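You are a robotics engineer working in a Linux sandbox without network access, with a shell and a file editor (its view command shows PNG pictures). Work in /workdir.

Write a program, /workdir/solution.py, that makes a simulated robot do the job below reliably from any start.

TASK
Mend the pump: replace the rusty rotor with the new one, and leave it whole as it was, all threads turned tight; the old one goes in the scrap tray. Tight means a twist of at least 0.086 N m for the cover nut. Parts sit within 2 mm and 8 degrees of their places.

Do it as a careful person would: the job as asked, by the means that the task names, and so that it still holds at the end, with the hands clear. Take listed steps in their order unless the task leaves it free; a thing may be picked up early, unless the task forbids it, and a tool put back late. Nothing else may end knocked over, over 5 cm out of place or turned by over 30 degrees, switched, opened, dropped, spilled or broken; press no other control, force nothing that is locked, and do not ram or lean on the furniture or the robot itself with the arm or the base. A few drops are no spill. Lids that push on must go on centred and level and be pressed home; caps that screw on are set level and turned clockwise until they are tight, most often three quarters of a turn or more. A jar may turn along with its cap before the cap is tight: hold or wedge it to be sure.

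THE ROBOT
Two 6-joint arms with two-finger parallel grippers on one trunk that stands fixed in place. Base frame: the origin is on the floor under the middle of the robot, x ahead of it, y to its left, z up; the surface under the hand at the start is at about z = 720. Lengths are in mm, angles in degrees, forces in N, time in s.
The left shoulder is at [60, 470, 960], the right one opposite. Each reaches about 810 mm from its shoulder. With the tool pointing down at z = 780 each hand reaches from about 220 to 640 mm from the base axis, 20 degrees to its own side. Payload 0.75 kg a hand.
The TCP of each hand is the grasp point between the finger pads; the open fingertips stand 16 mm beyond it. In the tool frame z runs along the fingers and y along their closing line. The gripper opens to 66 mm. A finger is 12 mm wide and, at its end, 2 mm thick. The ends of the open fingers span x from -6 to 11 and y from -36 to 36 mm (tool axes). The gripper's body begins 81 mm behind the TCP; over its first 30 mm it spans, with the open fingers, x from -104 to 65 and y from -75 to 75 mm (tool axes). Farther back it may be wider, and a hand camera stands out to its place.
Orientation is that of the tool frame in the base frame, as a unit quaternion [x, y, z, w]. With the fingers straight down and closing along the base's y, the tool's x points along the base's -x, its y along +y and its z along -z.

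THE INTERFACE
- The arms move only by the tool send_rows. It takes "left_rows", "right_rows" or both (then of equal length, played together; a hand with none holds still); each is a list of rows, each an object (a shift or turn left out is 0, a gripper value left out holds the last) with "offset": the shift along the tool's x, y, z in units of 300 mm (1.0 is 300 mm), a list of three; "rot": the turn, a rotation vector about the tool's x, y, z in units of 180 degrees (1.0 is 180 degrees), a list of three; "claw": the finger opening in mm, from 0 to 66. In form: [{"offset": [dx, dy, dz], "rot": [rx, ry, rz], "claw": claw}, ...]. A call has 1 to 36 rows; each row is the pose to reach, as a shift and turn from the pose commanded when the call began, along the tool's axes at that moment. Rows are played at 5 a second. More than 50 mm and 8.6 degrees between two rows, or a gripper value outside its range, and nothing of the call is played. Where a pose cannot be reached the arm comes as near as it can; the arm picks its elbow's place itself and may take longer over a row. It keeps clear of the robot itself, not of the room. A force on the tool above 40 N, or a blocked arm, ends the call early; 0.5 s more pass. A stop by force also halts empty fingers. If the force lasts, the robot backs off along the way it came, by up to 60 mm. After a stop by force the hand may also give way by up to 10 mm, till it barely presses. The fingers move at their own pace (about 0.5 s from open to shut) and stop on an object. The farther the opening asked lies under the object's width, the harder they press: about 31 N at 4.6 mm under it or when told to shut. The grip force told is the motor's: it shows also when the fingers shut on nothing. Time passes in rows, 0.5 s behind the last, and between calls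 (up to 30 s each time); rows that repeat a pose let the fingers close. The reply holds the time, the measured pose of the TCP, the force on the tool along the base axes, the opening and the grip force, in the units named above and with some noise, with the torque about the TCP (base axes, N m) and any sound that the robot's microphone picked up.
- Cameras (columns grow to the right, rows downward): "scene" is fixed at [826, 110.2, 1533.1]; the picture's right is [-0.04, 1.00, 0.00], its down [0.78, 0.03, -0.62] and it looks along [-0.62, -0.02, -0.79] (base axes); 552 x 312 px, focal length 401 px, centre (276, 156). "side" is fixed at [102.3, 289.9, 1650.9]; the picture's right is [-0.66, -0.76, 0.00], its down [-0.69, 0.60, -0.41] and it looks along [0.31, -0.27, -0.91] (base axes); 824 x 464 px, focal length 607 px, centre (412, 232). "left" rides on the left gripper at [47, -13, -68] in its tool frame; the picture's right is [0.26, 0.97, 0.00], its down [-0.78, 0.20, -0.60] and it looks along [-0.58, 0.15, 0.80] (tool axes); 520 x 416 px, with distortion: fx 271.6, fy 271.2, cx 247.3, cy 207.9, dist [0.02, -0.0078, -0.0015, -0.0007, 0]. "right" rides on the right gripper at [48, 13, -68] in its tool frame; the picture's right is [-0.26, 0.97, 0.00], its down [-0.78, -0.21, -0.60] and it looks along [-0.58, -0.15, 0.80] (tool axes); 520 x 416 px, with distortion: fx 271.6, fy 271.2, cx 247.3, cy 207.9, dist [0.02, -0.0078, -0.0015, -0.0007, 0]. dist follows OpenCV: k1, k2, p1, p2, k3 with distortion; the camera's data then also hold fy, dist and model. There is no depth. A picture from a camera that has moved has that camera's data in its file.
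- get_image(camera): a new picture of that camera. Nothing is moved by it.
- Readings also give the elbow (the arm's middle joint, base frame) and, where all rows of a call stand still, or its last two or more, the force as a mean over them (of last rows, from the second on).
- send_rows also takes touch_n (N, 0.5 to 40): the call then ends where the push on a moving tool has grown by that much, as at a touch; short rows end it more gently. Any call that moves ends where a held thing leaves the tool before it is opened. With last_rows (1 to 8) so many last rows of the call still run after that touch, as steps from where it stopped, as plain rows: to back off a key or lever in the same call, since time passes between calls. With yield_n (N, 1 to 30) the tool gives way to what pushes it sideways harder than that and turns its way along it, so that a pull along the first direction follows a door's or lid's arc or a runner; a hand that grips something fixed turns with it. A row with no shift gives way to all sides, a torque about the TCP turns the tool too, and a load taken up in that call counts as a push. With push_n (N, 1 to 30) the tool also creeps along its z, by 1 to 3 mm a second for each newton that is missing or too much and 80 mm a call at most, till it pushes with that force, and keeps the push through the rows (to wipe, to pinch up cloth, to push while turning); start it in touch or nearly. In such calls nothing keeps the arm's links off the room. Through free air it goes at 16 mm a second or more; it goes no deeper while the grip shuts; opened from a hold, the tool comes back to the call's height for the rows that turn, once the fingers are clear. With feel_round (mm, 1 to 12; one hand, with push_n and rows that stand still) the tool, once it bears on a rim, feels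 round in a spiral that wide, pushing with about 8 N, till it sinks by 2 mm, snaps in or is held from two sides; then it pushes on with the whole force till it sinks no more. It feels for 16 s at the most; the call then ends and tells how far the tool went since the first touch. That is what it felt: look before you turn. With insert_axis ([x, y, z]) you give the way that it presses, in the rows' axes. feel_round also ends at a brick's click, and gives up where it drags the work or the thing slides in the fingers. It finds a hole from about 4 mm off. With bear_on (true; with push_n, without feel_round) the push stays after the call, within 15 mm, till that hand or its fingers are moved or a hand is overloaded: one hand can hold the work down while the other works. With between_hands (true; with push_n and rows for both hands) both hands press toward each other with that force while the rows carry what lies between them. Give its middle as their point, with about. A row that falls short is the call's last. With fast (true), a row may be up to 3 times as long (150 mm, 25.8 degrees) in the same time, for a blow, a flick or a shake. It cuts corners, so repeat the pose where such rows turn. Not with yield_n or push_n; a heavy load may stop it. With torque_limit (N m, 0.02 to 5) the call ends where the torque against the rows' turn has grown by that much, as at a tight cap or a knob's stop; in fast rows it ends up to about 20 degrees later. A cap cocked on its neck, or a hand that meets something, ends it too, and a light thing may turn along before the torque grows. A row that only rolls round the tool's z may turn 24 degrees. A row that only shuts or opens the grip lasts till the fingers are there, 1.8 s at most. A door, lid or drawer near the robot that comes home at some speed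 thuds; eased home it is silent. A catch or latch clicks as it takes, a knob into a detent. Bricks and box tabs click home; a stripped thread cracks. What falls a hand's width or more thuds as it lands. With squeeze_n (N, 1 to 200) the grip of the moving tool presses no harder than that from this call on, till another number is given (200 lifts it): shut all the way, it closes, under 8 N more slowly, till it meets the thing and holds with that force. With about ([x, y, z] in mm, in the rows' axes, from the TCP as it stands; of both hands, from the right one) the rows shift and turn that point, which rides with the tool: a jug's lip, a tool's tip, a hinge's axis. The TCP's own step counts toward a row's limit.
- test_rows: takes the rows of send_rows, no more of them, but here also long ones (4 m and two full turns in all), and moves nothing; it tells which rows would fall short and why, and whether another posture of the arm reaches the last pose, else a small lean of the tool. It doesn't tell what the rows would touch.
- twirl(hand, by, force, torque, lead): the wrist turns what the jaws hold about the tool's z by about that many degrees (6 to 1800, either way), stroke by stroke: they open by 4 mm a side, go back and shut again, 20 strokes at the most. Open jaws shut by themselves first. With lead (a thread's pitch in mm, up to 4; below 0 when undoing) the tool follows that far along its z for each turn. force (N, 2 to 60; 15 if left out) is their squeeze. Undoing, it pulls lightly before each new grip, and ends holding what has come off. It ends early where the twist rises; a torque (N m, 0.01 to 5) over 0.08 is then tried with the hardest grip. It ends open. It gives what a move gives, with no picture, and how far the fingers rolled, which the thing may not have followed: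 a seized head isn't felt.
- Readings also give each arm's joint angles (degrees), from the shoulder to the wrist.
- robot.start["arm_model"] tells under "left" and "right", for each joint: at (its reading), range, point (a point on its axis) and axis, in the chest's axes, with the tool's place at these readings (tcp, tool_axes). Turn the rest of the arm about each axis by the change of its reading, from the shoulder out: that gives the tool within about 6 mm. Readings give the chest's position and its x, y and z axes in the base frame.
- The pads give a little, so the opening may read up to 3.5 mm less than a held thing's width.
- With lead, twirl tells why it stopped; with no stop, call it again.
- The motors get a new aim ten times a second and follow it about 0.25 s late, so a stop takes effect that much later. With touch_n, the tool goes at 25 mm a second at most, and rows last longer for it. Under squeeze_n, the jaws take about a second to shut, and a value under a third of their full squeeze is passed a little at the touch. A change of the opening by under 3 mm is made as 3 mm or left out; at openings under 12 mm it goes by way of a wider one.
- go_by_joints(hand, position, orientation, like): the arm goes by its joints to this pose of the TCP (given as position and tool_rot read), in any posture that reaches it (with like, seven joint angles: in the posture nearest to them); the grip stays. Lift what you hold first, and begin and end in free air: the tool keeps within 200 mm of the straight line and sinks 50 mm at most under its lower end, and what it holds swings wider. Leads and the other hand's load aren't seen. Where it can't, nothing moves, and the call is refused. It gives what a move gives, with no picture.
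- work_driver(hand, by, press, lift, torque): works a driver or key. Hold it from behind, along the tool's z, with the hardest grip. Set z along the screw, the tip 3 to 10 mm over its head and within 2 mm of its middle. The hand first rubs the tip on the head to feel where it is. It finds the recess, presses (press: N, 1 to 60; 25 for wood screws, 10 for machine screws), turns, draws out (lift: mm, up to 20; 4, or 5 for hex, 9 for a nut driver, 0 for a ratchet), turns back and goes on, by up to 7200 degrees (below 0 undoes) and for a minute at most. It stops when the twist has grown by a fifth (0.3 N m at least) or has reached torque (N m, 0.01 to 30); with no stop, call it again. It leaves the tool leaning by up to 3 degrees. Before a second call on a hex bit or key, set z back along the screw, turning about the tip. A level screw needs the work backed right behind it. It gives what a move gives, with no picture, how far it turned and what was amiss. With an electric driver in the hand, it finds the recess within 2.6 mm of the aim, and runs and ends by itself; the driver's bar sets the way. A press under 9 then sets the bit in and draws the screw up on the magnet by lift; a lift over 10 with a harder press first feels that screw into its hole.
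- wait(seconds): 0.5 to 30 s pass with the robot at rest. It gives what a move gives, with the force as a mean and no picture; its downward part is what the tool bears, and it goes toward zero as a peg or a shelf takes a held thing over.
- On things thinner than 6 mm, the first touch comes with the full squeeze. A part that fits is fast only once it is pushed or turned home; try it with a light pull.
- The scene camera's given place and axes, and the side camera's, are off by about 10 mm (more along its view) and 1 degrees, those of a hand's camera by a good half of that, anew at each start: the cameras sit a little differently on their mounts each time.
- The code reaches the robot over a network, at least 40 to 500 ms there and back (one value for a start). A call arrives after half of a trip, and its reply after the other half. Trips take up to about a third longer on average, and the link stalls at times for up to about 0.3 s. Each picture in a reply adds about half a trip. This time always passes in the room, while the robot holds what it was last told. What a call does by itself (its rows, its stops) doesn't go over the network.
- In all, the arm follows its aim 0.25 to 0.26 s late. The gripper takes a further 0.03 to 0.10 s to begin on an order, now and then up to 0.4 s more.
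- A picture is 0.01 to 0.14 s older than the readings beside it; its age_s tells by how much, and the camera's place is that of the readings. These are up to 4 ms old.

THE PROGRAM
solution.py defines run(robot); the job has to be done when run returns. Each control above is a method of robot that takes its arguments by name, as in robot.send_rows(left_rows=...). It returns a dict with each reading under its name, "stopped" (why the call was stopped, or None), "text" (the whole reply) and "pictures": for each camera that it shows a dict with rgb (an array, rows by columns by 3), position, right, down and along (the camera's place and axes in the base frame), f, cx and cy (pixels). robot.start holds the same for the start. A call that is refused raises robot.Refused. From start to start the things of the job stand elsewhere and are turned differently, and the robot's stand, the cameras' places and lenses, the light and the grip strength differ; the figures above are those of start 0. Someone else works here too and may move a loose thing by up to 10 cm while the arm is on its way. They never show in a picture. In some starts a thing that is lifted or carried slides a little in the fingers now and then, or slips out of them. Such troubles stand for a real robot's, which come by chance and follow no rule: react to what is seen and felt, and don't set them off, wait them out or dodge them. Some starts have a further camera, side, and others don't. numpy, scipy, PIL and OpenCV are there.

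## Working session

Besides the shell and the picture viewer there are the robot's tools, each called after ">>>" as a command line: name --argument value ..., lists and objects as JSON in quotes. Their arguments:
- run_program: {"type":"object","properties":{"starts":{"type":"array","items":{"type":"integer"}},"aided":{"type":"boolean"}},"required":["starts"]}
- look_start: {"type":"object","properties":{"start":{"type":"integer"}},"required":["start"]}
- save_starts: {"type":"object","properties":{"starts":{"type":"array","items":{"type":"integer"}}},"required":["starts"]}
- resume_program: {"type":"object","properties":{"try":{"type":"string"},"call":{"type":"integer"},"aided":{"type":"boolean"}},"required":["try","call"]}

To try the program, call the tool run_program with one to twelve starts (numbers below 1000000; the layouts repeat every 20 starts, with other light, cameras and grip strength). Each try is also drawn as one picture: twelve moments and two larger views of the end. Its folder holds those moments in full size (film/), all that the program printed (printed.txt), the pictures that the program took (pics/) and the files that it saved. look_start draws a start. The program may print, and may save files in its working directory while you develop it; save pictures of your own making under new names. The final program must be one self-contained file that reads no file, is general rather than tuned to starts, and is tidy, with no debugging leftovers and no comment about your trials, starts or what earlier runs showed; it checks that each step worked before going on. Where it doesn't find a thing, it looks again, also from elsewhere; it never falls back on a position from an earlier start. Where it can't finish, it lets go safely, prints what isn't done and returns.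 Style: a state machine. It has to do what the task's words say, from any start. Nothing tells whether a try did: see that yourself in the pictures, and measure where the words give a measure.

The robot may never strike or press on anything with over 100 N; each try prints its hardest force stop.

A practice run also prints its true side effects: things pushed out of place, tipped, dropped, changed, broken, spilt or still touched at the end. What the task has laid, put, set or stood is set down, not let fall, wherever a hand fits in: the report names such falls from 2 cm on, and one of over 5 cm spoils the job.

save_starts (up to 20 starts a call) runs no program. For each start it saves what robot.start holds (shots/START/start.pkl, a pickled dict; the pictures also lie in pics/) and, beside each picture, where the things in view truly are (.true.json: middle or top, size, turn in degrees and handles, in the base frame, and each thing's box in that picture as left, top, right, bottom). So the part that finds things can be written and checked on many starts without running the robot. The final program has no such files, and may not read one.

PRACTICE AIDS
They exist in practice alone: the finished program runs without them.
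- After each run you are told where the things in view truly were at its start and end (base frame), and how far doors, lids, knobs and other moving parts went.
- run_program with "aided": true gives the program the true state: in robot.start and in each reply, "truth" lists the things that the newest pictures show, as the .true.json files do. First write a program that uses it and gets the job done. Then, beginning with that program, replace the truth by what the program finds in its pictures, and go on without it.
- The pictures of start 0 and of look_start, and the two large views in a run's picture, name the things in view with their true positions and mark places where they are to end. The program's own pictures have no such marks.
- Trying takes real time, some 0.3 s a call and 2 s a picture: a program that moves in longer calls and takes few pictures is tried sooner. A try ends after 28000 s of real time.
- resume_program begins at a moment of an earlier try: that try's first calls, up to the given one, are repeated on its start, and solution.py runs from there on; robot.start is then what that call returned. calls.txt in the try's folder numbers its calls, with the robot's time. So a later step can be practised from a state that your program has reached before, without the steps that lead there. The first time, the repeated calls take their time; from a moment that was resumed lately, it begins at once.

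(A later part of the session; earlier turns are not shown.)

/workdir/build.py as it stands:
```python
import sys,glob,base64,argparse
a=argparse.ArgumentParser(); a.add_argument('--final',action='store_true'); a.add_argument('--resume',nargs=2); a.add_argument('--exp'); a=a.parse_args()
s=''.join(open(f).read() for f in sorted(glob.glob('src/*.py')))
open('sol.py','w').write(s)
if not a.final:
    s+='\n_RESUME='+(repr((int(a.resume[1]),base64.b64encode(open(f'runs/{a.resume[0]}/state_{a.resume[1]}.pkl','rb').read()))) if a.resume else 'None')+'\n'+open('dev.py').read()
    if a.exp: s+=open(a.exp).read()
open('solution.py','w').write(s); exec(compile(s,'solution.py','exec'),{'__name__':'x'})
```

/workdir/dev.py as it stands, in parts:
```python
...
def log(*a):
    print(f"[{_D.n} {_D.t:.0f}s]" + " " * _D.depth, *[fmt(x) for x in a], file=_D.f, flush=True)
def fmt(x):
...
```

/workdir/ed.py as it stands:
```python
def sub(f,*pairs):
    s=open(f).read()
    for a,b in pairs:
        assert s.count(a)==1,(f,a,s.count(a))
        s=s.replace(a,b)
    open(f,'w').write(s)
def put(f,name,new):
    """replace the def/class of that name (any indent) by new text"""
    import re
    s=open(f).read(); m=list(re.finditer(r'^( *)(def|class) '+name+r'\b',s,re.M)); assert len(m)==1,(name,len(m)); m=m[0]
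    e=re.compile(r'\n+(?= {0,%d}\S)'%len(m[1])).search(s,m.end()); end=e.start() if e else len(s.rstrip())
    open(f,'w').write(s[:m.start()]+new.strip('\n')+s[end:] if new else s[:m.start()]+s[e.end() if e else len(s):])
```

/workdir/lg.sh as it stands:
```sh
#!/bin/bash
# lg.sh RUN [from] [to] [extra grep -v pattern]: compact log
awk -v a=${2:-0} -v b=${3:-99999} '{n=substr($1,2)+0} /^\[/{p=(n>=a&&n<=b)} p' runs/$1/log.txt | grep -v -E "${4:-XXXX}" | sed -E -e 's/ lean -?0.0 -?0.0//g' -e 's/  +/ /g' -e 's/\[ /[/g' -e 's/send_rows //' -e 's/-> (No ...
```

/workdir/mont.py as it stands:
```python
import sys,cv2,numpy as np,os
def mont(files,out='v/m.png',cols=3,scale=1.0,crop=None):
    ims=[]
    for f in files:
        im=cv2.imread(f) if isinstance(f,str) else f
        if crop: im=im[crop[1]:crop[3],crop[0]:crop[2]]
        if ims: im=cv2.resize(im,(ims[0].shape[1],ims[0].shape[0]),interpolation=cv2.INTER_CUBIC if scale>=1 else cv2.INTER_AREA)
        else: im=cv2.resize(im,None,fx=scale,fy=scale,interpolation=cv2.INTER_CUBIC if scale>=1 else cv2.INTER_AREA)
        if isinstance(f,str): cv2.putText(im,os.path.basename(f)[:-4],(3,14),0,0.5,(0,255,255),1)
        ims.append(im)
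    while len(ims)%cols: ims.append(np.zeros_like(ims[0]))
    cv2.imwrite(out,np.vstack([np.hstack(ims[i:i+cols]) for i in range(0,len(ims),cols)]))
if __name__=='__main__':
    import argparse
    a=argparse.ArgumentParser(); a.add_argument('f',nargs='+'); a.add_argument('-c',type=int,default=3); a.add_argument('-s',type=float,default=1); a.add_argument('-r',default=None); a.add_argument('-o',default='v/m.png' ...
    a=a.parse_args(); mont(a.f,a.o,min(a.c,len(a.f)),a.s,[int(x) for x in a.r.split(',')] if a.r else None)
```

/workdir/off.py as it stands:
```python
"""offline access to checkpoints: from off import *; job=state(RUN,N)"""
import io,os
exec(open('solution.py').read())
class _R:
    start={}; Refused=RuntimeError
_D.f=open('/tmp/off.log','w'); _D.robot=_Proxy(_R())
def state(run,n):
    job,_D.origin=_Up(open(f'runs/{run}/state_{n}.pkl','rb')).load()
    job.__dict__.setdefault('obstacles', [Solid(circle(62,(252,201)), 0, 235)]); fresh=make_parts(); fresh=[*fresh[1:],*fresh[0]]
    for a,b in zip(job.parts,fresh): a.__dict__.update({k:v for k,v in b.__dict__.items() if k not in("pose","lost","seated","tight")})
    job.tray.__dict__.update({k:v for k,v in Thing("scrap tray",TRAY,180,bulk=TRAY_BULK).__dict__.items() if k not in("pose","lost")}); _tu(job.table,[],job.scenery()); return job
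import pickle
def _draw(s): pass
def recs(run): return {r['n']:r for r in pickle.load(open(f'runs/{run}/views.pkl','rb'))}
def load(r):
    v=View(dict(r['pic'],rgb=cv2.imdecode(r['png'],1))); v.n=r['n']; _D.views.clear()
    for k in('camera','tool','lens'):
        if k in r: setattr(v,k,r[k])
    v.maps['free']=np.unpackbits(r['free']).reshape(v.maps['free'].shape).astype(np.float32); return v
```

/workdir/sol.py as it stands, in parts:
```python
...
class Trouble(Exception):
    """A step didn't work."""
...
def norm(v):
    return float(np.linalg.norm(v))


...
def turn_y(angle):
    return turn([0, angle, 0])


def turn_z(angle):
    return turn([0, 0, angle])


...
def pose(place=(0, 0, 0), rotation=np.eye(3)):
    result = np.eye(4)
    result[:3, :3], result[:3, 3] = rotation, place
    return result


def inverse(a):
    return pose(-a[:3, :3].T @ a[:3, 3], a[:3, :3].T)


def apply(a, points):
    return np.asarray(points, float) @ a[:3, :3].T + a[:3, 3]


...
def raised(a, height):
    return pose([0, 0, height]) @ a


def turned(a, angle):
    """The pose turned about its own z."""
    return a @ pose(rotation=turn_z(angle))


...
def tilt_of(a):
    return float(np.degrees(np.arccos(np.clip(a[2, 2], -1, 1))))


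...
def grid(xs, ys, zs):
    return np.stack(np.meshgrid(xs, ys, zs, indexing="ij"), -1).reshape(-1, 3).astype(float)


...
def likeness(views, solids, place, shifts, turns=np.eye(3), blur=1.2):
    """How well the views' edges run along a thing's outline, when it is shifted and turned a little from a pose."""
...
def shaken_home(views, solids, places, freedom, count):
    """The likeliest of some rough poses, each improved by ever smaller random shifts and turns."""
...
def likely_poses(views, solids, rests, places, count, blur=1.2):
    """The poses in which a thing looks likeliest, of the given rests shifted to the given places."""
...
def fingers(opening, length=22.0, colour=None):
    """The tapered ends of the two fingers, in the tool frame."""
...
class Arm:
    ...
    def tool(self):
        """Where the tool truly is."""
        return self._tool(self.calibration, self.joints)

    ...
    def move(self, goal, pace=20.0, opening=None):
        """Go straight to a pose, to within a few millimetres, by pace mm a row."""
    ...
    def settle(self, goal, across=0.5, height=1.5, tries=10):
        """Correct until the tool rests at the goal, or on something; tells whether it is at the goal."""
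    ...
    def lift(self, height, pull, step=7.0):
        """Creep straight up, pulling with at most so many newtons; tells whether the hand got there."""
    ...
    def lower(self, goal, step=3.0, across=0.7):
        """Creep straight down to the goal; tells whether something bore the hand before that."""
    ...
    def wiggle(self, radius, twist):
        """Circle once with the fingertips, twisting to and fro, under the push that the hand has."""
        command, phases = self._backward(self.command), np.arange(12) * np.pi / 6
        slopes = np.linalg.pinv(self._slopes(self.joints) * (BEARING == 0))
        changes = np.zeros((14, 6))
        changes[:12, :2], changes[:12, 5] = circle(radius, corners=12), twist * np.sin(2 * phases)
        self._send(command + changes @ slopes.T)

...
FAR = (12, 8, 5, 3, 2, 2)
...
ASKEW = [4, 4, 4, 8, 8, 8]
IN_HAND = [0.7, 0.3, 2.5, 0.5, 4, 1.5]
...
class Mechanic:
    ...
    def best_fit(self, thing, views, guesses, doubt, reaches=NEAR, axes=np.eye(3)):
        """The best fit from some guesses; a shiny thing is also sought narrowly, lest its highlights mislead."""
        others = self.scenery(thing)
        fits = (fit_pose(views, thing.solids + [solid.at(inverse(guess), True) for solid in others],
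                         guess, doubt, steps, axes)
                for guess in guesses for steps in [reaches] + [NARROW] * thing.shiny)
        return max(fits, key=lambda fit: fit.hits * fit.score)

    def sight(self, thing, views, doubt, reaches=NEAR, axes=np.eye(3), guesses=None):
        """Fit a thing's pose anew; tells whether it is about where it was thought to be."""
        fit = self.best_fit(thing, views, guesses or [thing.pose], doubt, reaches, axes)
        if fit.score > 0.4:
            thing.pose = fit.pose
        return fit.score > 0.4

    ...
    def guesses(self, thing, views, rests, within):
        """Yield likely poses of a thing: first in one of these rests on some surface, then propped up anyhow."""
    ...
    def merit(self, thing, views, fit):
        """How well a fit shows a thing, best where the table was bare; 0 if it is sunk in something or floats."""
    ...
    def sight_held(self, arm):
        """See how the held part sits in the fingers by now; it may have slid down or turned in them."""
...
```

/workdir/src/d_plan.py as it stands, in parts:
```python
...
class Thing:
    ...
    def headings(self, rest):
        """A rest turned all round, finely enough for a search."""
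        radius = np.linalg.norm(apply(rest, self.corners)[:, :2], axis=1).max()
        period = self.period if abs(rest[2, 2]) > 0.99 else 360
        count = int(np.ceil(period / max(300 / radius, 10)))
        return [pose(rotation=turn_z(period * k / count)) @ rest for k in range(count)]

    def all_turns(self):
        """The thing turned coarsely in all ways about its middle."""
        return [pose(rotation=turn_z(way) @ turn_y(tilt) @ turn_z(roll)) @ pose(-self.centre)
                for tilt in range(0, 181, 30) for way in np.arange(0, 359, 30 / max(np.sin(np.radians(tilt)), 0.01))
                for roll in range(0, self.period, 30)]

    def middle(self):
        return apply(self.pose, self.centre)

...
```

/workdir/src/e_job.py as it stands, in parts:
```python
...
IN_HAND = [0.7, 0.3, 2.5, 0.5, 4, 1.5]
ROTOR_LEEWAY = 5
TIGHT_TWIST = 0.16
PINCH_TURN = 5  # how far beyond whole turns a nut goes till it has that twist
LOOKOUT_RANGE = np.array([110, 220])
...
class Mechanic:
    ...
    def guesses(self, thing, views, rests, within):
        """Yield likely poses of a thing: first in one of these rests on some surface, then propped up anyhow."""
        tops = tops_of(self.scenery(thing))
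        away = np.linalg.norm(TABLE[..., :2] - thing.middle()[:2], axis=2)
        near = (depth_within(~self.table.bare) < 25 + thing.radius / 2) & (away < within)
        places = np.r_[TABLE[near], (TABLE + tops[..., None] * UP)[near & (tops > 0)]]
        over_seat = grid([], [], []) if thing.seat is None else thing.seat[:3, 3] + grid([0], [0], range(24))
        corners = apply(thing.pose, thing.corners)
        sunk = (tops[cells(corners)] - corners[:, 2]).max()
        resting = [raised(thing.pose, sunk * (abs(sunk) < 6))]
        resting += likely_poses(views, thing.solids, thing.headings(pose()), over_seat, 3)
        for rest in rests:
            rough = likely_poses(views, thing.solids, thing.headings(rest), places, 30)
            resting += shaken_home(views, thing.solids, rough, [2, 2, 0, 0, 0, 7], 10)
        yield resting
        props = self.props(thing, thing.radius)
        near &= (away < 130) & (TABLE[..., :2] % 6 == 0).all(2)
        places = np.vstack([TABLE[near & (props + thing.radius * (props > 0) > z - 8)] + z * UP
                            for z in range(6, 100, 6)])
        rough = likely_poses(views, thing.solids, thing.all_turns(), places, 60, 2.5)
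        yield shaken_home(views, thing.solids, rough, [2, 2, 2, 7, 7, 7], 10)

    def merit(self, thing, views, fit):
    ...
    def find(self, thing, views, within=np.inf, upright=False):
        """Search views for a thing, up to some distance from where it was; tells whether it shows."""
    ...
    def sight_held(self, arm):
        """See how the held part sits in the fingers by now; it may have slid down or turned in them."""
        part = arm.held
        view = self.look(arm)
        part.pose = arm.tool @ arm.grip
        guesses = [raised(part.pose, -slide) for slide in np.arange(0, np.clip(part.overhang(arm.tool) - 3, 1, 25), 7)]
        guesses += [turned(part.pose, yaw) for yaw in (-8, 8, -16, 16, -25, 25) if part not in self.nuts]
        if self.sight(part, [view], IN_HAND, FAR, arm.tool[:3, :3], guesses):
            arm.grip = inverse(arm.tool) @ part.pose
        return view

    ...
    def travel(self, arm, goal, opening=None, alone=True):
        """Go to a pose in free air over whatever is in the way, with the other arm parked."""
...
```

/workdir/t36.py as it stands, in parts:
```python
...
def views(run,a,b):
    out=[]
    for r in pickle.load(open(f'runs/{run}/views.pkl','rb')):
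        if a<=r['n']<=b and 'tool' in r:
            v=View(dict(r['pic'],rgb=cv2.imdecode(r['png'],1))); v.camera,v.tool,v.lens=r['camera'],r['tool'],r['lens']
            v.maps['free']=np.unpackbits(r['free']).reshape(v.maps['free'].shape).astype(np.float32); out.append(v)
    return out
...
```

```bash
cd /workdir && W=150 ./lg.sh 053_start182 470 510 'posefit|correct|\. right|fit \[' | head -60; cat t69.py; ls runs/053_start182 | tr '\n' ' '
```

```text
[470 808s] . right [367.9, 24.9, 807.9] F [7.8, 12.1, 13.0] T [-0.14, 0.06, -0.02] w 13.30 22.70
[471 809s] . right [367.9, 25.3, 807.6] F [10.3, 14.2, 14.1] T [-0.16, -0.03, 0.02] w 13.30 22.80
[471 809s] lower right <-1.1 -0.6 78.6 yaw -168 lean 1.0 0.2 v> at <0.9 -0.1 87.2 yaw -167 lean 1.0 0.2 v> press 0.96
[472 809s] TRUTH rotor [2. 0. 72.] y-178.0 t18
[472 809s] sight new rotor [view472] [0.70 0.30 2.50 0.50 4 1.50] [12 8 5 3 2 2] array(3, 3) [<2.2 0.4 34.4 yaw 179 lean -0.1 -0.0> <2.2 0.4 27.4 yaw 
[472 809s] sight_held right -> view472
[473 813s] . right [364.2, 24.5, 805.9] F [2.2, 4.1, 12.0] T [-0.14, 0.0, -0.01] w 13.30 22.90
[473 813s] wiggle right 1.60 4.00 at <-2.7 -1.0 85.4 yaw -168 lean 1.5 0.7 v> press 0.89
[474 814s] . right [364.5, 24.7, 805.6] F [0.3, 0.0, 11.5] T [-0.19, 0.07, -0.02] w 13.30 23.10
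[475 815s] . right [366.3, 25.2, 803.9] F [-1.2, -2.7, 12.9] T [-0.03, -0.04, 0.05] w 13.30 22.30
[476 816s] . right [367.1, 25.5, 803.0] F [3.6, 4.2, 13.2] T [-0.25, 0.07, 0.01] w 13.30 22.90
[477 817s] . right [367.3, 25.2, 802.5] F [9.8, 14.5, 17.5] T [-0.25, -0.02, 0.09] w 13.30 23.10
[477 817s] lower right <-1.1 -0.6 78.6 yaw -168 lean 1.0 0.2 v> at <0.5 -0.4 81.9 yaw -168 lean 1.1 0.4 v> press 1.36
[478 817s] TRUTH rotor [4. 0. 71.] y-180.0 t22
[478 817s] sight new rotor [view478] [0.70 0.30 2.50 0.50 4 1.50] [12 8 5 3 2 2] array(3, 3) [<1.4 0.1 29.2 yaw 179 lean 0.0 0.2> <1.4 0.1 22.2 yaw 17
[478 817s] sight_held right -> view478
[478 817s] insert right <0.0 0.0 30.0 yaw 179> 14 2.50 2.50 -> None
[479 819s] . right [367.3, 25.1, 802.6] F [-3.6, -8.7, -0.4] T [0.14, -0.13, 0.04] w 13.30 23.10
[479 819s] relax right 0.50 at <0.4 -0.4 81.9 yaw -168 lean 1.2 0.4 v> press -0.67
[480 820s] . right [367.2, 25.7, 802.6] F [0.2, -0.8, 4.1] T [-0.15, 0.04, 0.02] w 27.30 0.00
[481 823s] . right [366.0, 25.7, 839.2] F [-0.9, -1.5, -3.6] T [0.07, -0.05, 0.03] w 27.30 0.10
[481 823s] move right <0.3 0.2 121.7 yaw -168 lean 1.2 0.4 v> 4 at <-1.0 0.3 118.6 yaw -168 lean 1.6 0.5 v> press -2.81
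[481 823s] let_go right -> None
[482 823s] TRUTH rotor [7. 3. 68.] y167.0 t29
[482 823s] sight new rotor [view482] [0.50 0.50 1 1.50 1.50 4] [8 5 3 2 2] -> False
[482 823s] leave_seated right <0.0 0.0 30.0 yaw 179> TROUBLE the new rotor doesn't sit right
[482 823s] fit_new_rotor TROUBLE the new rotor doesn't sit right
[482 823s] === STATE recover
[483 825s] . right [366.4, 26.1, 840.6] F [-1.0, -1.0, -2.1] T [0.06, -0.07, -0.02] w 27.30 0.00
[484 826s] . right [364.8, 25.5, 845.1] F [-0.1, -0.4, -3.3] T [0.11, -0.1, -0.01] w 27.30 0.10
[484 826s] move right <-0.9 1.0 130.0 yaw -168 lean 1.6 0.3 v> 8 at <-2.5 0.4 124.7 yaw -167 lean 1.9 0.4 v> press -2.52
[484 826s] recover -> check
[484 826s] === STATE check
[485 828s] . right [366.2, 25.0, 886.9] F [2.8, 2.8, -1.6] T [0.05, 0.02, 0.0] w 66.10 0.00
[485 828s] move right <0.0 0.0 170.0 yaw -167 v> 20 66 at <-1.1 -0.1 166.4 yaw -167 lean 0.6 -0.0 v> press -2.65
[485 828s] travel right <0.0 0.0 170.0 yaw -167 v> 66 -> None
[487 830s] . right [366.5, 26.9, 895.8] F [0.2, 0.3, -1.2] T [-0.01, 0.07, 0.0] w 66.10 0.10
[487 830s] roll right -90 at <-1.0 1.8 175.3 yaw 103 lean 0.1 -0.4 v> press -2.46
[489 832s] . right [366.3, 26.4, 892.9] F [-1.2, -2.2, -2.4] T [0.1, -0.08, 0.02] w 66.10 0.10
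[489 832s] roll right -90 at <-1.1 1.3 172.4 yaw 13 lean 0.1 -0.3 v> press -2.38
[491 834s] . right [366.2, 27.2, 895.0] F [-2.0, -2.3, -1.6] T [0.08, -0.1, 0.01] w 66.10 0.10
[491 834s] roll right -90 at <-1.4 2.2 174.5 yaw -77 lean 0.1 -0.6 v> press -2.33
[492 834s] look_round right [0 0 170] -> [view486 view488 view490 view492]
[492 834s] is_gone scrap tray [view486 view488 view490 view492] -> False
[492 834s] is_gone cover [view486 view488 view490 view492] -> False
[492 834s] is_gone rusty rotor [view486 view488 view490 view492] -> False
[492 834s] is_gone nut [view486 view488 view490 view492] -> False
[492 834s] is_gone nut [view486 view488 view490 view492] -> False
[492 834s] props new rotor 8 -> array(210, 280)
[492 834s] merit new rotor [view486 view488 view490 view492] Fit(188 0.32) -> 0.32
[492 834s] props new rotor 8 -> array(210, 280)
[492 834s] merit new rotor [view486 view488 view490 view492] Fit(224 0.38) -> 0.38
[492 834s] props new rotor 8 -> array(210, 280)
[492 834s] merit new rotor [view486 view488 view490 view492] Fit(294 0.37) -> 0.37
[492 834s] props new rotor 8 -> array(210, 280)
[492 834s] merit new rotor [view486 view488 view490 view492] Fit(331 0.42) -> 0.42
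[492 834s] props new rotor 8 -> array(210, 280)
[492 834s] merit new rotor [view486 view488 view490 view492] Fit(200 0.32) -> 0.32
[492 834s] props new rotor 8 -> array(210, 280)
[492 834s] merit new rotor [view486 view488 view490 view492] Fit(234 0.37) -> 0.37
import re,glob,sys
from collections import Counter
C=Counter()
for f in sorted(glob.glob('runs/03[0-9]*/log.txt')+glob.glob('runs/04[0-4]*/log.txt')+glob.glob('runs/053*/log.txt')):
    L=open(f).read().split('\n'); seq=[]; tilt={}; on=False
    for l in L:
        if 'STATE' in l: seq=[]; on=False
        if 'TRUTH' in l:
            for nm,t in re.findall(r'(?:TRUTH|;) ((?:pump cover|rotor|cover nut)) \[[^\]]*\] y\S+ t(\d+)',l): tilt[nm]=int(t)
        if re.search(r' lower (left|right)',l): on=True
        m=re.search(r'posefit \[view\d+\] (\d+) (\S+) <.*> (new rotor|cover|nut) ',l)
        if m and on: name=m[3]; seq.append((float(m[2]),tilt.get({'new rotor':'rotor','cover':'pump cover','nut':'cover nut'}[name]))); on=False
        if re.search(r' insert Job',l) and seq:
            C[name,len(seq)]+=1
            if min(s for s,_ in seq)<0.45 or (name!='nut' and max(t or 0 for _,t in seq)>5) or 'TROUBLE' in l: print(f.split('/')[1],l[:5],name,seq,'TROUBLE' in l)
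            seq=[]
print(sorted(C.items()))
calls.txt film film.png log.txt map_0049.png map_0057.png map_0162.png map_0270.png map_0318.png map_0351.png map_0391.png map_0425.png map_0551.png moves.pkl pics printed.txt solution.py state_0.pkl state_152.pkl state_162.pkl state_261.pkl state_270.pkl state_309.pkl state_318.pkl state_333.pkl state_335.pkl state_351.pkl state_382.pkl state_391.pkl state_416.pkl state_425.pkl state_482.pkl state_484.pkl state_49.pkl state_551.pkl state_57.pkl views.pkl 
```

```bash
cd /workdir && python show.py 053_start182 460 472 476 481 486:492 502:508 -c 4 -s 0.75 -n >/dev/null; echo ok
```

```text
ok
```

View /workdir/v/m.png

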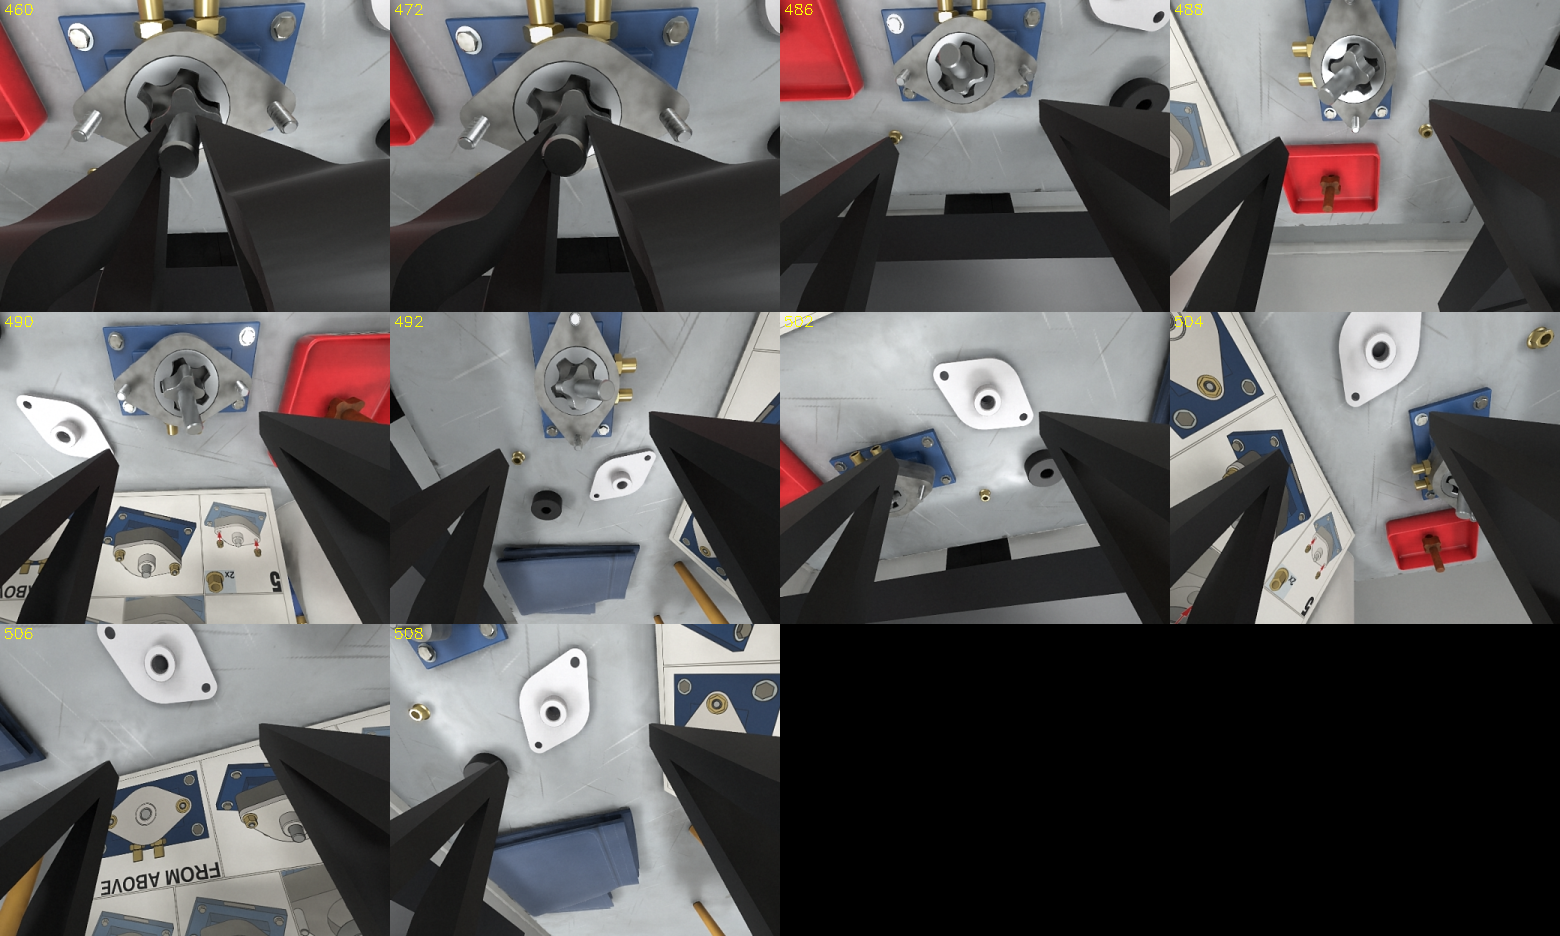

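```bash
cd /workdir && cat > t70.py <<'EOF'
exec(open("off.py").read())
import time
job=state('053_start182',484); R=recs('053_start182'); new=job.new
V=[load(R[n]) for n in (486,488,490,492)]
# fit from near the truth
best=None
for way in range(0,360,30):
  for yaw in range(0,90,15):
    g=pose([7,3,68],turn_z(way)@turn_y(29)@turn_z(-way)@turn_z(yaw))@pose(-new.centre)
    f=job.best_fit(new,V,[g],ASKEW,FAR[1:])
    if best is None or f.hits*f.score>best.hits*best.score: best=f
print(best.hits,best.score,fmt(best.pose),job.merit(new,V,best), apply(best.pose,new.centre))
print('likeness',likeness(V,new.solids,best.pose,np.zeros((1,3))), likeness(V,new.solids,best.pose,np.zeros((1,3)),blur=2.5))
new.lost=True
t=time.time()
for k,G in enumerate(job.guesses(new,V,new.rests,np.inf)):
    print(k,len(G),time.time()-t)
    for g in G:
        if norm(apply(g,new.centre)[:2])<40: print('  ',fmt(g),likeness(V,new.solids,g,np.zeros((1,3))))
EOF
python t70.py 2>&1 | tail -40
```

```text
541 0.6646191646191646 <-6.9 -2.0 40.4 yaw 84 lean 26.4 9.2> 0.6646191646191646 [ 6.81  2.94 67.57]
likeness [0.31] [0.22]
0 24 13.665040254592896
   <0.0 0.0 30.0 yaw 179 lean 0.0 0.0> [0.04]
   <0.0 0.0 41.0 yaw 75 lean 0.0 0.0> [0.1]
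   <0.0 0.0 37.0 yaw 0 lean 0.0 0.0> [0.05]
   <0.0 0.0 52.0 yaw 15 lean 0.0 0.0> [0.03]
1 10 38.496114015579224
   <8.2 3.4 70.0 yaw 169 lean 24.3 8.7 v> [0.26]
```

```bash
cd /workdir && cat > /tmp/e1.py <<'EOF'
from ed import *
sub('src/d_plan.py',
('''    def all_turns(self):
        """The thing turned coarsely in all ways about its middle."""
        return [pose(rotation=turn_z(way) @ turn_y(tilt) @ turn_z(roll)) @ pose(-self.centre)
                for tilt in range(0, 181, 30) for way in np.arange(0, 359, 30 / max(np.sin(np.radians(tilt)), 0.01))
''','''    def tilted(self, tilts):
        """The thing tilted by each of some angles about its middle, coarsely in all ways."""
        return [pose(rotation=turn_z(way) @ turn_y(tilt) @ turn_z(roll)) @ pose(-self.centre)
                for tilt in tilts for way in np.arange(0, 359, 30 / max(np.sin(np.radians(tilt)), 0.01))
'''))
sub('src/e_job.py',
('''        over_seat = grid([], [], []) if thing.seat is None else thing.seat[:3, 3] + grid([0], [0], range(24))
''','''        seats = [] if thing.seat is None else [thing.seat[:3, 3]]
'''),
('''        resting += likely_poses(views, thing.solids, thing.headings(pose()), over_seat, 3)
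''','''        for seat in seats:
            resting += likely_poses(views, thing.solids, thing.headings(pose()), seat + grid([0], [0], range(24)), 3)
'''),
('''        rough = likely_poses(views, thing.solids, thing.all_turns(), places, 60, 2.5)
        yield shaken_home(views, thing.solids, rough, [2, 2, 2, 7, 7, 7], 10)
''','''        rough = likely_poses(views, thing.solids, thing.tilted(range(0, 181, 30)), places, 60, 2.5)
        propped = shaken_home(views, thing.solids, rough, [2, 2, 2, 7, 7, 7], 10)
        for seat in seats:
            places = seat + thing.centre + grid(range(-12, 13, 4), range(-12, 13, 4), range(0, 21, 4))
            rough = likely_poses(views, thing.solids, thing.tilted((15, 30)), places, 15, 2.5)
            propped += shaken_home(views, thing.solids, rough, [2, 2, 2, 7, 7, 7], 3)
        yield propped
'''),
('''        guesses += [turned(part.pose, yaw) for yaw in (-8, 8, -16, 16, -25, 25) if part not in self.nuts]
''','''        pad = pose(apply(arm.grip, part.hold.point))
        for angle in (-8, 8, -16, 16, -25, 25) if part not in self.nuts else ():
            swung = arm.tool @ pad @ pose(rotation=turn_y(angle)) @ inverse(pad) @ arm.grip
            guesses += [turned(part.pose, angle), swung]
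'''))
EOF
python /tmp/e1.py && grep -n "all_turns" src/*.py dev.py t39.py; python build.py && python lint.py; cat > t71.py <<'EOF'
exec(open("off.py").read())
import time
job=state('053_start182',484); R=recs('053_start182'); new=job.new
V=[load(R[n]) for n in (486,488,490,492)]
new.lost=True
t=time.time(); print(job.find(new,V),fmt(new.pose),time.time()-t)
print(job.find(new,V,25),fmt(new.pose),time.time()-t)
EOF
python t71.py 2>&1 | tail; grep merit /tmp/off.log | awk '{print $NF}' | tr '\n' ' '
```

```text
unknown attrs ['start', 'send_rows', 'Refused', 'go_by_joints', 'get_image']
unused defs []
unused attrs []
long []
True <-6.3 -2.1 39.9 yaw -11 lean 25.2 9.7> 48.86435031890869
True <-6.3 -2.1 39.9 yaw -11 lean 25.2 9.7> 57.92802977561951
0.32 0.38 0.37 0.42 0.32 0.37 0.29 0.33 0.32 0 0.36 0 0.35 0.34 0.34 0 0.31 0.35 0.41 0.43 0.29 0.35 0.40 0.44 0.34 0.41 0.31 0.32 0.34 0.36 0.34 0.37 0.33 0.40 0.22 0.24 0.34 0.36 0.33 0.34 0.29 0.32 0.23 0.23 0.49 0.51 0.32 0.42 0 0 0.44 0 0 0 0 0 0 0 0 0 0 0 0 0 0 0 0 0 0.64 0.66 0.66 0.64 0.65 0.65 0.66 0.65 0.37 0.42 0.32 0.37 0.29 0.33 0 0 0 0 0 0 0 0 0 0 0 0 0 0 0 0 0 0 0 0 0.27 0.34 0 0 0.25 0.26 0 0 0 0 0.31 0.36 0.29 0.31 0 0 0.31 0.33 0.26 0.26 
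```

```bash
cd /workdir && cat > t72.py <<'EOF'
exec(open("off.py").read())
import time
job=state('053_start182',425); R=recs('053_start182'); new=job.new; arm=job.arms[0]
class A: pass
a=A(); a.held=new
v=load(R[452]); new.pose=pose([-0.9,-0.6,45.5],turn_z(179)); job.sight(new,[v],IN_HAND,FAR,v.tool[:3,:3]); print(fmt(new.pose))
a.grip=inverse(v.tool)@new.pose
for n in (452,460,464,468,472,478):
    v=load(R[n]); a.tool=v.tool; job.look=lambda arm,v=v: v
    t=time.time(); job.sight_held(a); print(n,fmt(new.pose),apply(new.pose,new.centre).round(1),round(tilt_of(new.pose),1),round(time.time()-t,1))
EOF
python t72.py 2>&1 | tail; grep posefit /tmp/off.log | cut -c1-150
```

```text
Traceback (most recent call last):
  File "/workdir/t72.py", line 6, in <module>
    v=load(R[452]); new.pose=pose([-0.9,-0.6,45.5],turn_z(179)); job.sight(new,[v],IN_HAND,FAR,v.tool[:3,:3]); print(fmt(new.pose))
                                                                                               ^^^^^^
AttributeError: 'View' object has no attribute 'tool'
```

```bash
cd /workdir && python - <<'EOF'
import pickle
R={r['n']:r for r in pickle.load(open('runs/053_start182/views.pkl','rb'))}
print(R[452].keys())
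EOF
grep -n "views" dev.py | head -20
```

```text
dict_keys(['n', 'pic', 'png', 'fits', 'camera', 'free'])
5:class _D: quiet = False; n = 0; f = None; views = []; t = 0; truth = None; depth = 0; fits = []; known = {}
56:    _vi(s, picture); s.n = picture.get("n", 0); s.rec = dict(n=s.n, pic={k: v for k, v in picture.items() if k != "rgb"}, png=cv2.imencode(".png", picture["rgb"])[1], d=s.__dict__); _D.views.append(s.rec)
57:    for old in _D.views[:-12]: _pack(old)
80:def fit_pose(views, solids, place, *a, **k):
81:    f = _fp(views, solids, place, *a, **k)
82:    if not _D.quiet: log("   posefit", views, f.hits, f.score, f.pose, f.values)
90:def _best_fit(s, thing, views, guesses, *a, **k):
91:    _D.quiet = True; f = _bf(s, thing, views, guesses, *a, **k); _D.quiet = False
92:    if len(views) < 2 or f.score > 0.5: _draw(f)
93:    if len(views) < 2 or f.score > 0.5 or len(a) < 2: log("   posefit", views[-1:], f.hits, f.score, f.pose, thing.name, f.values)
97:def _update(s, views, solids):
98:    _tu(s, views, solids); f = s.votes[0] / (s.votes[1] + 1e-30); t = tops_of(solids)
136:        for rec in _D.views: _pack(rec)
137:        _pk.dump(_D.views, open("views.pkl", "wb")); _pk.dump(_D.moves, open("moves.pkl", "wb"))
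```

```bash
cd /workdir && sed -i 's/^v=load(R\[452\]);/_ld=load\ndef load(r):\n    v=_ld(r); v.tool=v.camera@inverse(arm._lens(arm.calibration)); return v\nv=load(R[452]);/' t72.py && python t72.py 2>&1 | tail; grep posefit /tmp/off.log | cut -c1-150
```

```text
<-0.9 -0.6 45.4 yaw 179 lean 0.4 0.2>
452 <-0.8 -0.6 45.6 yaw 179 lean 0.6 0.3> [-0.5 -0.5 76.4] 0.7 0.8
460 <-4.8 -1.1 40.3 yaw 178 lean 8.4 1.8> [-0.3 -0.1 70.7] 8.6 0.8
464 <-9.8 -2.7 40.7 yaw -180 lean 17.9 4.8> [-0.3 -0.1 69.9] 18.6 0.8
468 <-11.1 -2.7 40.5 yaw -179 lean 19.7 5.7> [-0.7  0.3 69.3] 20.6 0.8
472 <-13.6 -3.9 39.4 yaw 180 lean 26.5 6.4> [ 0.1 -0.4 66.8] 27.4 0.7
478 <-14.4 -4.1 34.8 yaw 180 lean 27.6 6.4> [-0.1 -0.7 61.9] 28.4 0.8
[0 0s]     posefit [view452] 95 0.72 <-0.9 -0.6 45.4 yaw 179 lean 0.4 0.2> new rotor [ 0.04 -0.03  0.12 -0.11 -0.45  0.26]
[0 0s]      posefit [view452] 97 0.74 <-0.8 -0.6 45.6 yaw 179 lean 0.6 0.3> new rotor [ 0.02  0.07 -0.25 -0.04 -0.22  0.03]
[0 0s]      posefit [view460] 45 0.43 <-4.8 -1.1 40.3 yaw 178 lean 8.4 1.8> new rotor [-0.06  0.01 -0.57 -0.02 -0.28 -0.21]
[0 0s]      posefit [view464] 61 0.55 <-9.8 -2.7 40.7 yaw -180 lean 17.9 4.8> new rotor [ 0.19  0.11  0.26 -0.13 -2.15 -1.83]
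[0 0s]      posefit [view468] 75 0.68 <-11.1 -2.7 40.5 yaw -179 lean 19.7 5.7> new rotor [-0.2   0.18 -1.33  0.02 -1.97 -1.18]
[0 0s]      posefit [view472] 52 0.45 <-13.6 -3.9 39.4 yaw 180 lean 26.5 6.4> new rotor [0.17 0.3  0.67 0.22 0.98 0.65]
[0 0s]      posefit [view478] 51 0.46 <-14.4 -4.1 34.8 yaw 180 lean 27.6 6.4> new rotor [ 0.05  0.09 -0.48  0.23 -0.93  0.02]
```

```bash
cd /workdir && cat > /tmp/e1.py <<'EOF'
from ed import *
sub('src/e_job.py',
('''            guesses += [turned(part.pose, angle), swung]
''','''            guesses += [turned(part.pose, angle), swung, raised(swung, 4)]
'''))
EOF
python /tmp/e1.py && python build.py && python t72.py 2>&1 | tail; grep posefit /tmp/off.log | cut -c1-150
```

```text
<-0.9 -0.6 45.4 yaw 179 lean 0.4 0.2>
452 <-0.8 -0.6 45.6 yaw 179 lean 0.6 0.3> [-0.5 -0.5 76.4] 0.7 1.2
460 <-8.9 -2.0 44.1 yaw 177 lean 15.1 2.8> [-0.9 -0.6 73.8] 15.3 1.2
464 <-7.9 -2.4 42.4 yaw -175 lean 15.7 2.8> [ 0.5 -0.9 72. ] 16.0 1.2
468 <-8.8 -2.1 41.7 yaw -176 lean 16.6 3.1> [-0.  -0.4 71.2] 16.9 1.2
472 <-6.9 -1.8 40.8 yaw -177 lean 16.5 3.1> [ 1.8 -0.2 70.2] 16.8 1.1
478 <-7.7 -1.9 35.3 yaw -177 lean 17.5 3.4> [ 1.5 -0.1 64.6] 17.9 1.1
[0 0s]     posefit [view452] 95 0.72 <-0.9 -0.6 45.4 yaw 179 lean 0.4 0.2> new rotor [ 0.04 -0.03  0.12 -0.11 -0.45  0.26]
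[0 0s]      posefit [view452] 97 0.74 <-0.8 -0.6 45.6 yaw 179 lean 0.6 0.3> new rotor [ 0.02  0.07 -0.25 -0.04 -0.22  0.03]
[0 0s]      posefit [view460] 58 0.49 <-8.9 -2.0 44.1 yaw 177 lean 15.1 2.8> new rotor [1.3  0.09 0.75 0.22 0.94 0.58]
[0 0s]      posefit [view464] 68 0.55 <-7.9 -2.4 42.4 yaw -175 lean 15.7 2.8> new rotor [ 0.83  0.18  1.12  0.04 -0.8   1.42]
[0 0s]      posefit [view468] 57 0.53 <-8.8 -2.1 41.7 yaw -176 lean 16.6 3.1> new rotor [ 0.2  -0.06 -0.87 -0.13 -0.88  0.72]
[0 0s]      posefit [view472] 53 0.56 <-6.9 -1.8 40.8 yaw -177 lean 16.5 3.1> new rotor [-0.44 -0.08 -1.69 -0.43 -0.13  0.79]
[0 0s]      posefit [view478] 40 0.43 <-7.7 -1.9 35.3 yaw -177 lean 17.5 3.4> new rotor [ 0.04 -0.13  0.3  -0.07 -0.9  -0.  ]
```

```bash
cd /workdir && cat > t73.py <<'EOF'
import re,glob,sys,numpy as np
from collections import defaultdict
D=defaultdict(list)
for f in sorted(glob.glob('runs/03[0-9]*/log.txt')+glob.glob('runs/04[0-4]*/log.txt')+glob.glob('runs/053*/log.txt')):
    L=open(f).read().split('\n'); seq=[]; tilt={}; on=False
    for l in L:
        if 'STATE' in l: seq=[]; on=False
        if 'TRUTH' in l:
            for nm,t in re.findall(r'(?:TRUTH|;) ((?:pump cover|rotor|cover nut)) \[[^\]]*\] y\S+ t(\d+)',l): tilt[nm]=int(t)
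        if re.search(r' lower (left|right)',l): on=True
        m=re.search(r'posefit \[view\d+\] (\d+) (\S+) <(\S+) (\S+) (\S+) yaw \S+(?: lean (\S+) (\S+))?> (new rotor|cover|nut) ',l)
        if m and on: name=m[8]; seq.append((float(m[2]),float(m[5]),round(float(np.hypot(float(m[6] or 0),float(m[7] or 0))),1),tilt.get({'new rotor':'rotor','cover':'pump cover','nut':'cover nut'}[name]))); on=False
        if re.search(r' insert Job',l) and seq:
            D[name].append(seq[-1][2])
            if max(s[2] for s in seq)>4.5: print(f.split('/')[1],l[:5],name,seq,'TROUBLE' in l)
            seq=[]
for k,v in D.items(): print(k,len(v),np.percentile(v,[50,90,99,100]))
EOF
python t73.py
```

```text
041_start150 [425  new rotor [(0.52, 40.7, 0.6, 3), (0.51, 40.9, 0.6, 5), (0.52, 29.5, 4.6, 1)] False
new rotor 89 [0.8  2.3  3.72 4.6 ]
cover 84 [0.5   0.9   1.417 1.5  ]
nut 162 [0.6  1.39 2.4  2.8 ]
```

```bash
cd /workdir && cat > /tmp/e1.py <<'EOF'
from ed import *
put('src/e_job.py','insert','''    def line_up(self, arm, goal):
        """Bring the held part just over a pose, however it sits in the fingers."""
        self.sight_held(arm)
        arm.move(raised(goal, 6) @ inverse(arm.grip), 2)
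        self.sight_held(arm)
        arm.settle(raised(goal, 2.5) @ inverse(arm.grip), 0.5, 2)

    def insert(self, arm, goal, entry, play, twist):
        """Lower the held part to a pose in the pump; it first meets it entry mm higher up, and may catch there."""
        part, mouth = arm.held, raised(goal, entry)
        self.travel(arm, raised(mouth, 18) @ inverse(arm.grip))
        self.line_up(arm, mouth)
        for radius in (0, 1.0, 1.6, 2.2, 1.6, 2.8):
            if radius and tilt_of(part.pose) > COCKED:
                arm.lift(mouth[2, 3] + 6 - part.pose[2, 3], 28)
                self.line_up(arm, mouth)
            elif radius:
                arm.wiggle(radius, twist * radius)
            arm.lower(raised(goal, -4) @ inverse(arm.grip))
            self.sight_held(arm)
            if part.pose[2, 3] < goal[2, 3] + play and tilt_of(part.pose) < COCKED:
                part.seated = True
                return
        raise Trouble(f"the {part.name} doesn't go into its place")
''')
sub('src/e_job.py',('ROTOR_LEEWAY = 5\n','ROTOR_LEEWAY = 5\nCOCKED = 7\n'))
EOF
python /tmp/e1.py && sed -n '/def line_up/,/def leave_seated/p' src/e_job.py && cat exp13.py && python build.py --resume 053_start182 425 --exp exp13.py && python lint.py
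```

```text
    def line_up(self, arm, goal):
        """Bring the held part just over a pose, however it sits in the fingers."""
        self.sight_held(arm)
        arm.move(raised(goal, 6) @ inverse(arm.grip), 2)
        self.sight_held(arm)
        arm.settle(raised(goal, 2.5) @ inverse(arm.grip), 0.5, 2)

    def insert(self, arm, goal, entry, play, twist):
        """Lower the held part to a pose in the pump; it first meets it entry mm higher up, and may catch there."""
        part, mouth = arm.held, raised(goal, entry)
        self.travel(arm, raised(mouth, 18) @ inverse(arm.grip))
        self.line_up(arm, mouth)
        for radius in (0, 1.0, 1.6, 2.2, 1.6, 2.8):
            if radius and tilt_of(part.pose) > COCKED:
                arm.lift(mouth[2, 3] + 6 - part.pose[2, 3], 28)
                self.line_up(arm, mouth)
            elif radius:
                arm.wiggle(radius, twist * radius)
            arm.lower(raised(goal, -4) @ inverse(arm.grip))
            self.sight_held(arm)
            if part.pose[2, 3] < goal[2, 3] + play and tilt_of(part.pose) < COCKED:
                part.seated = True
                return
        raise Trouble(f"the {part.name} doesn't go into its place")

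    def leave_seated(self, arm, goal):

def experiment(job, robot):
    if job.state == "turn_over": job.state = "turn_cover_over"
    while job.state and job.state not in ("scrap_old_rotor", "put_cover_on"): job.step()
unknown attrs ['start', 'send_rows', 'Refused', 'go_by_joints', 'get_image']
unused defs []
unused attrs []
long []
```

>>> resume_program --try "053_start182" --call 425 --aided true

```text
start 182: the program ran to its end; ended at 834 s after 68 calls; force stops 0; side effects: none; picture: runs/054_start182/film.png
truly, at the start (base frame, mm): rotor middle [328.0, -213.0, 751.0], turned 35.0 degrees; pump cover middle [370.0, 20.0, 786.0], turned -90.0 degrees; cover nut middle [370.0, 68.0, 788.0], turned -90.0 degrees; cover nut middle [370.0, -28.0, 788.0], turned -90.0 degrees; rusty rotor middle [370.0, 20.0, 781.0], turned -90.0 degrees; scrap top [410.0, 190.0, 724.0], turned -90.0 degrees; rotor rest middle [318.0, -172.0, 731.0], turned -115.0 degrees; scrap tray middle [410.0, 190.0, 735.0], turned -90.0 degrees; leaflet middle [634.0, -62.0, 853.0], turned -90.0 degrees; folded blue shorts middle [329.0, -462.0, 744.0], turned -89.0 degrees; folded blue shorts middle [333.0, -458.0, 728.0], turned -91.0 degrees; kitchen roll middle [620.0, 220.0, 835.0], turned 90.0 degrees
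truly, at the end (base frame, mm): outer rotor ring middle [370.0, 23.0, 767.0], turned -91.0 degrees; rotor middle [370.0, 20.0, 781.0], turned 180.0 degrees; pump cover middle [430.0, -121.0, 732.0], turned 46.0 degrees; cover nut middle [278.0, 115.0, 725.0], turned -30.0 degrees; cover nut middle [287.0, -84.0, 725.0], turned 59.0 degrees; rusty rotor middle [412.0, 194.0, 755.0], turned -135.0 degrees; scrap top [410.0, 190.0, 724.0], turned -90.0 degrees; scrap tray middle [410.0, 190.0, 735.0], turned -90.0 degrees; rotor rest middle [318.0, -172.0, 731.0], turned -115.0 degrees; leaflet middle [634.0, -62.0, 853.0], turned -90.0 degrees; kitchen roll middle [620.0, 220.0, 835.0], turned 90.0 degrees
```

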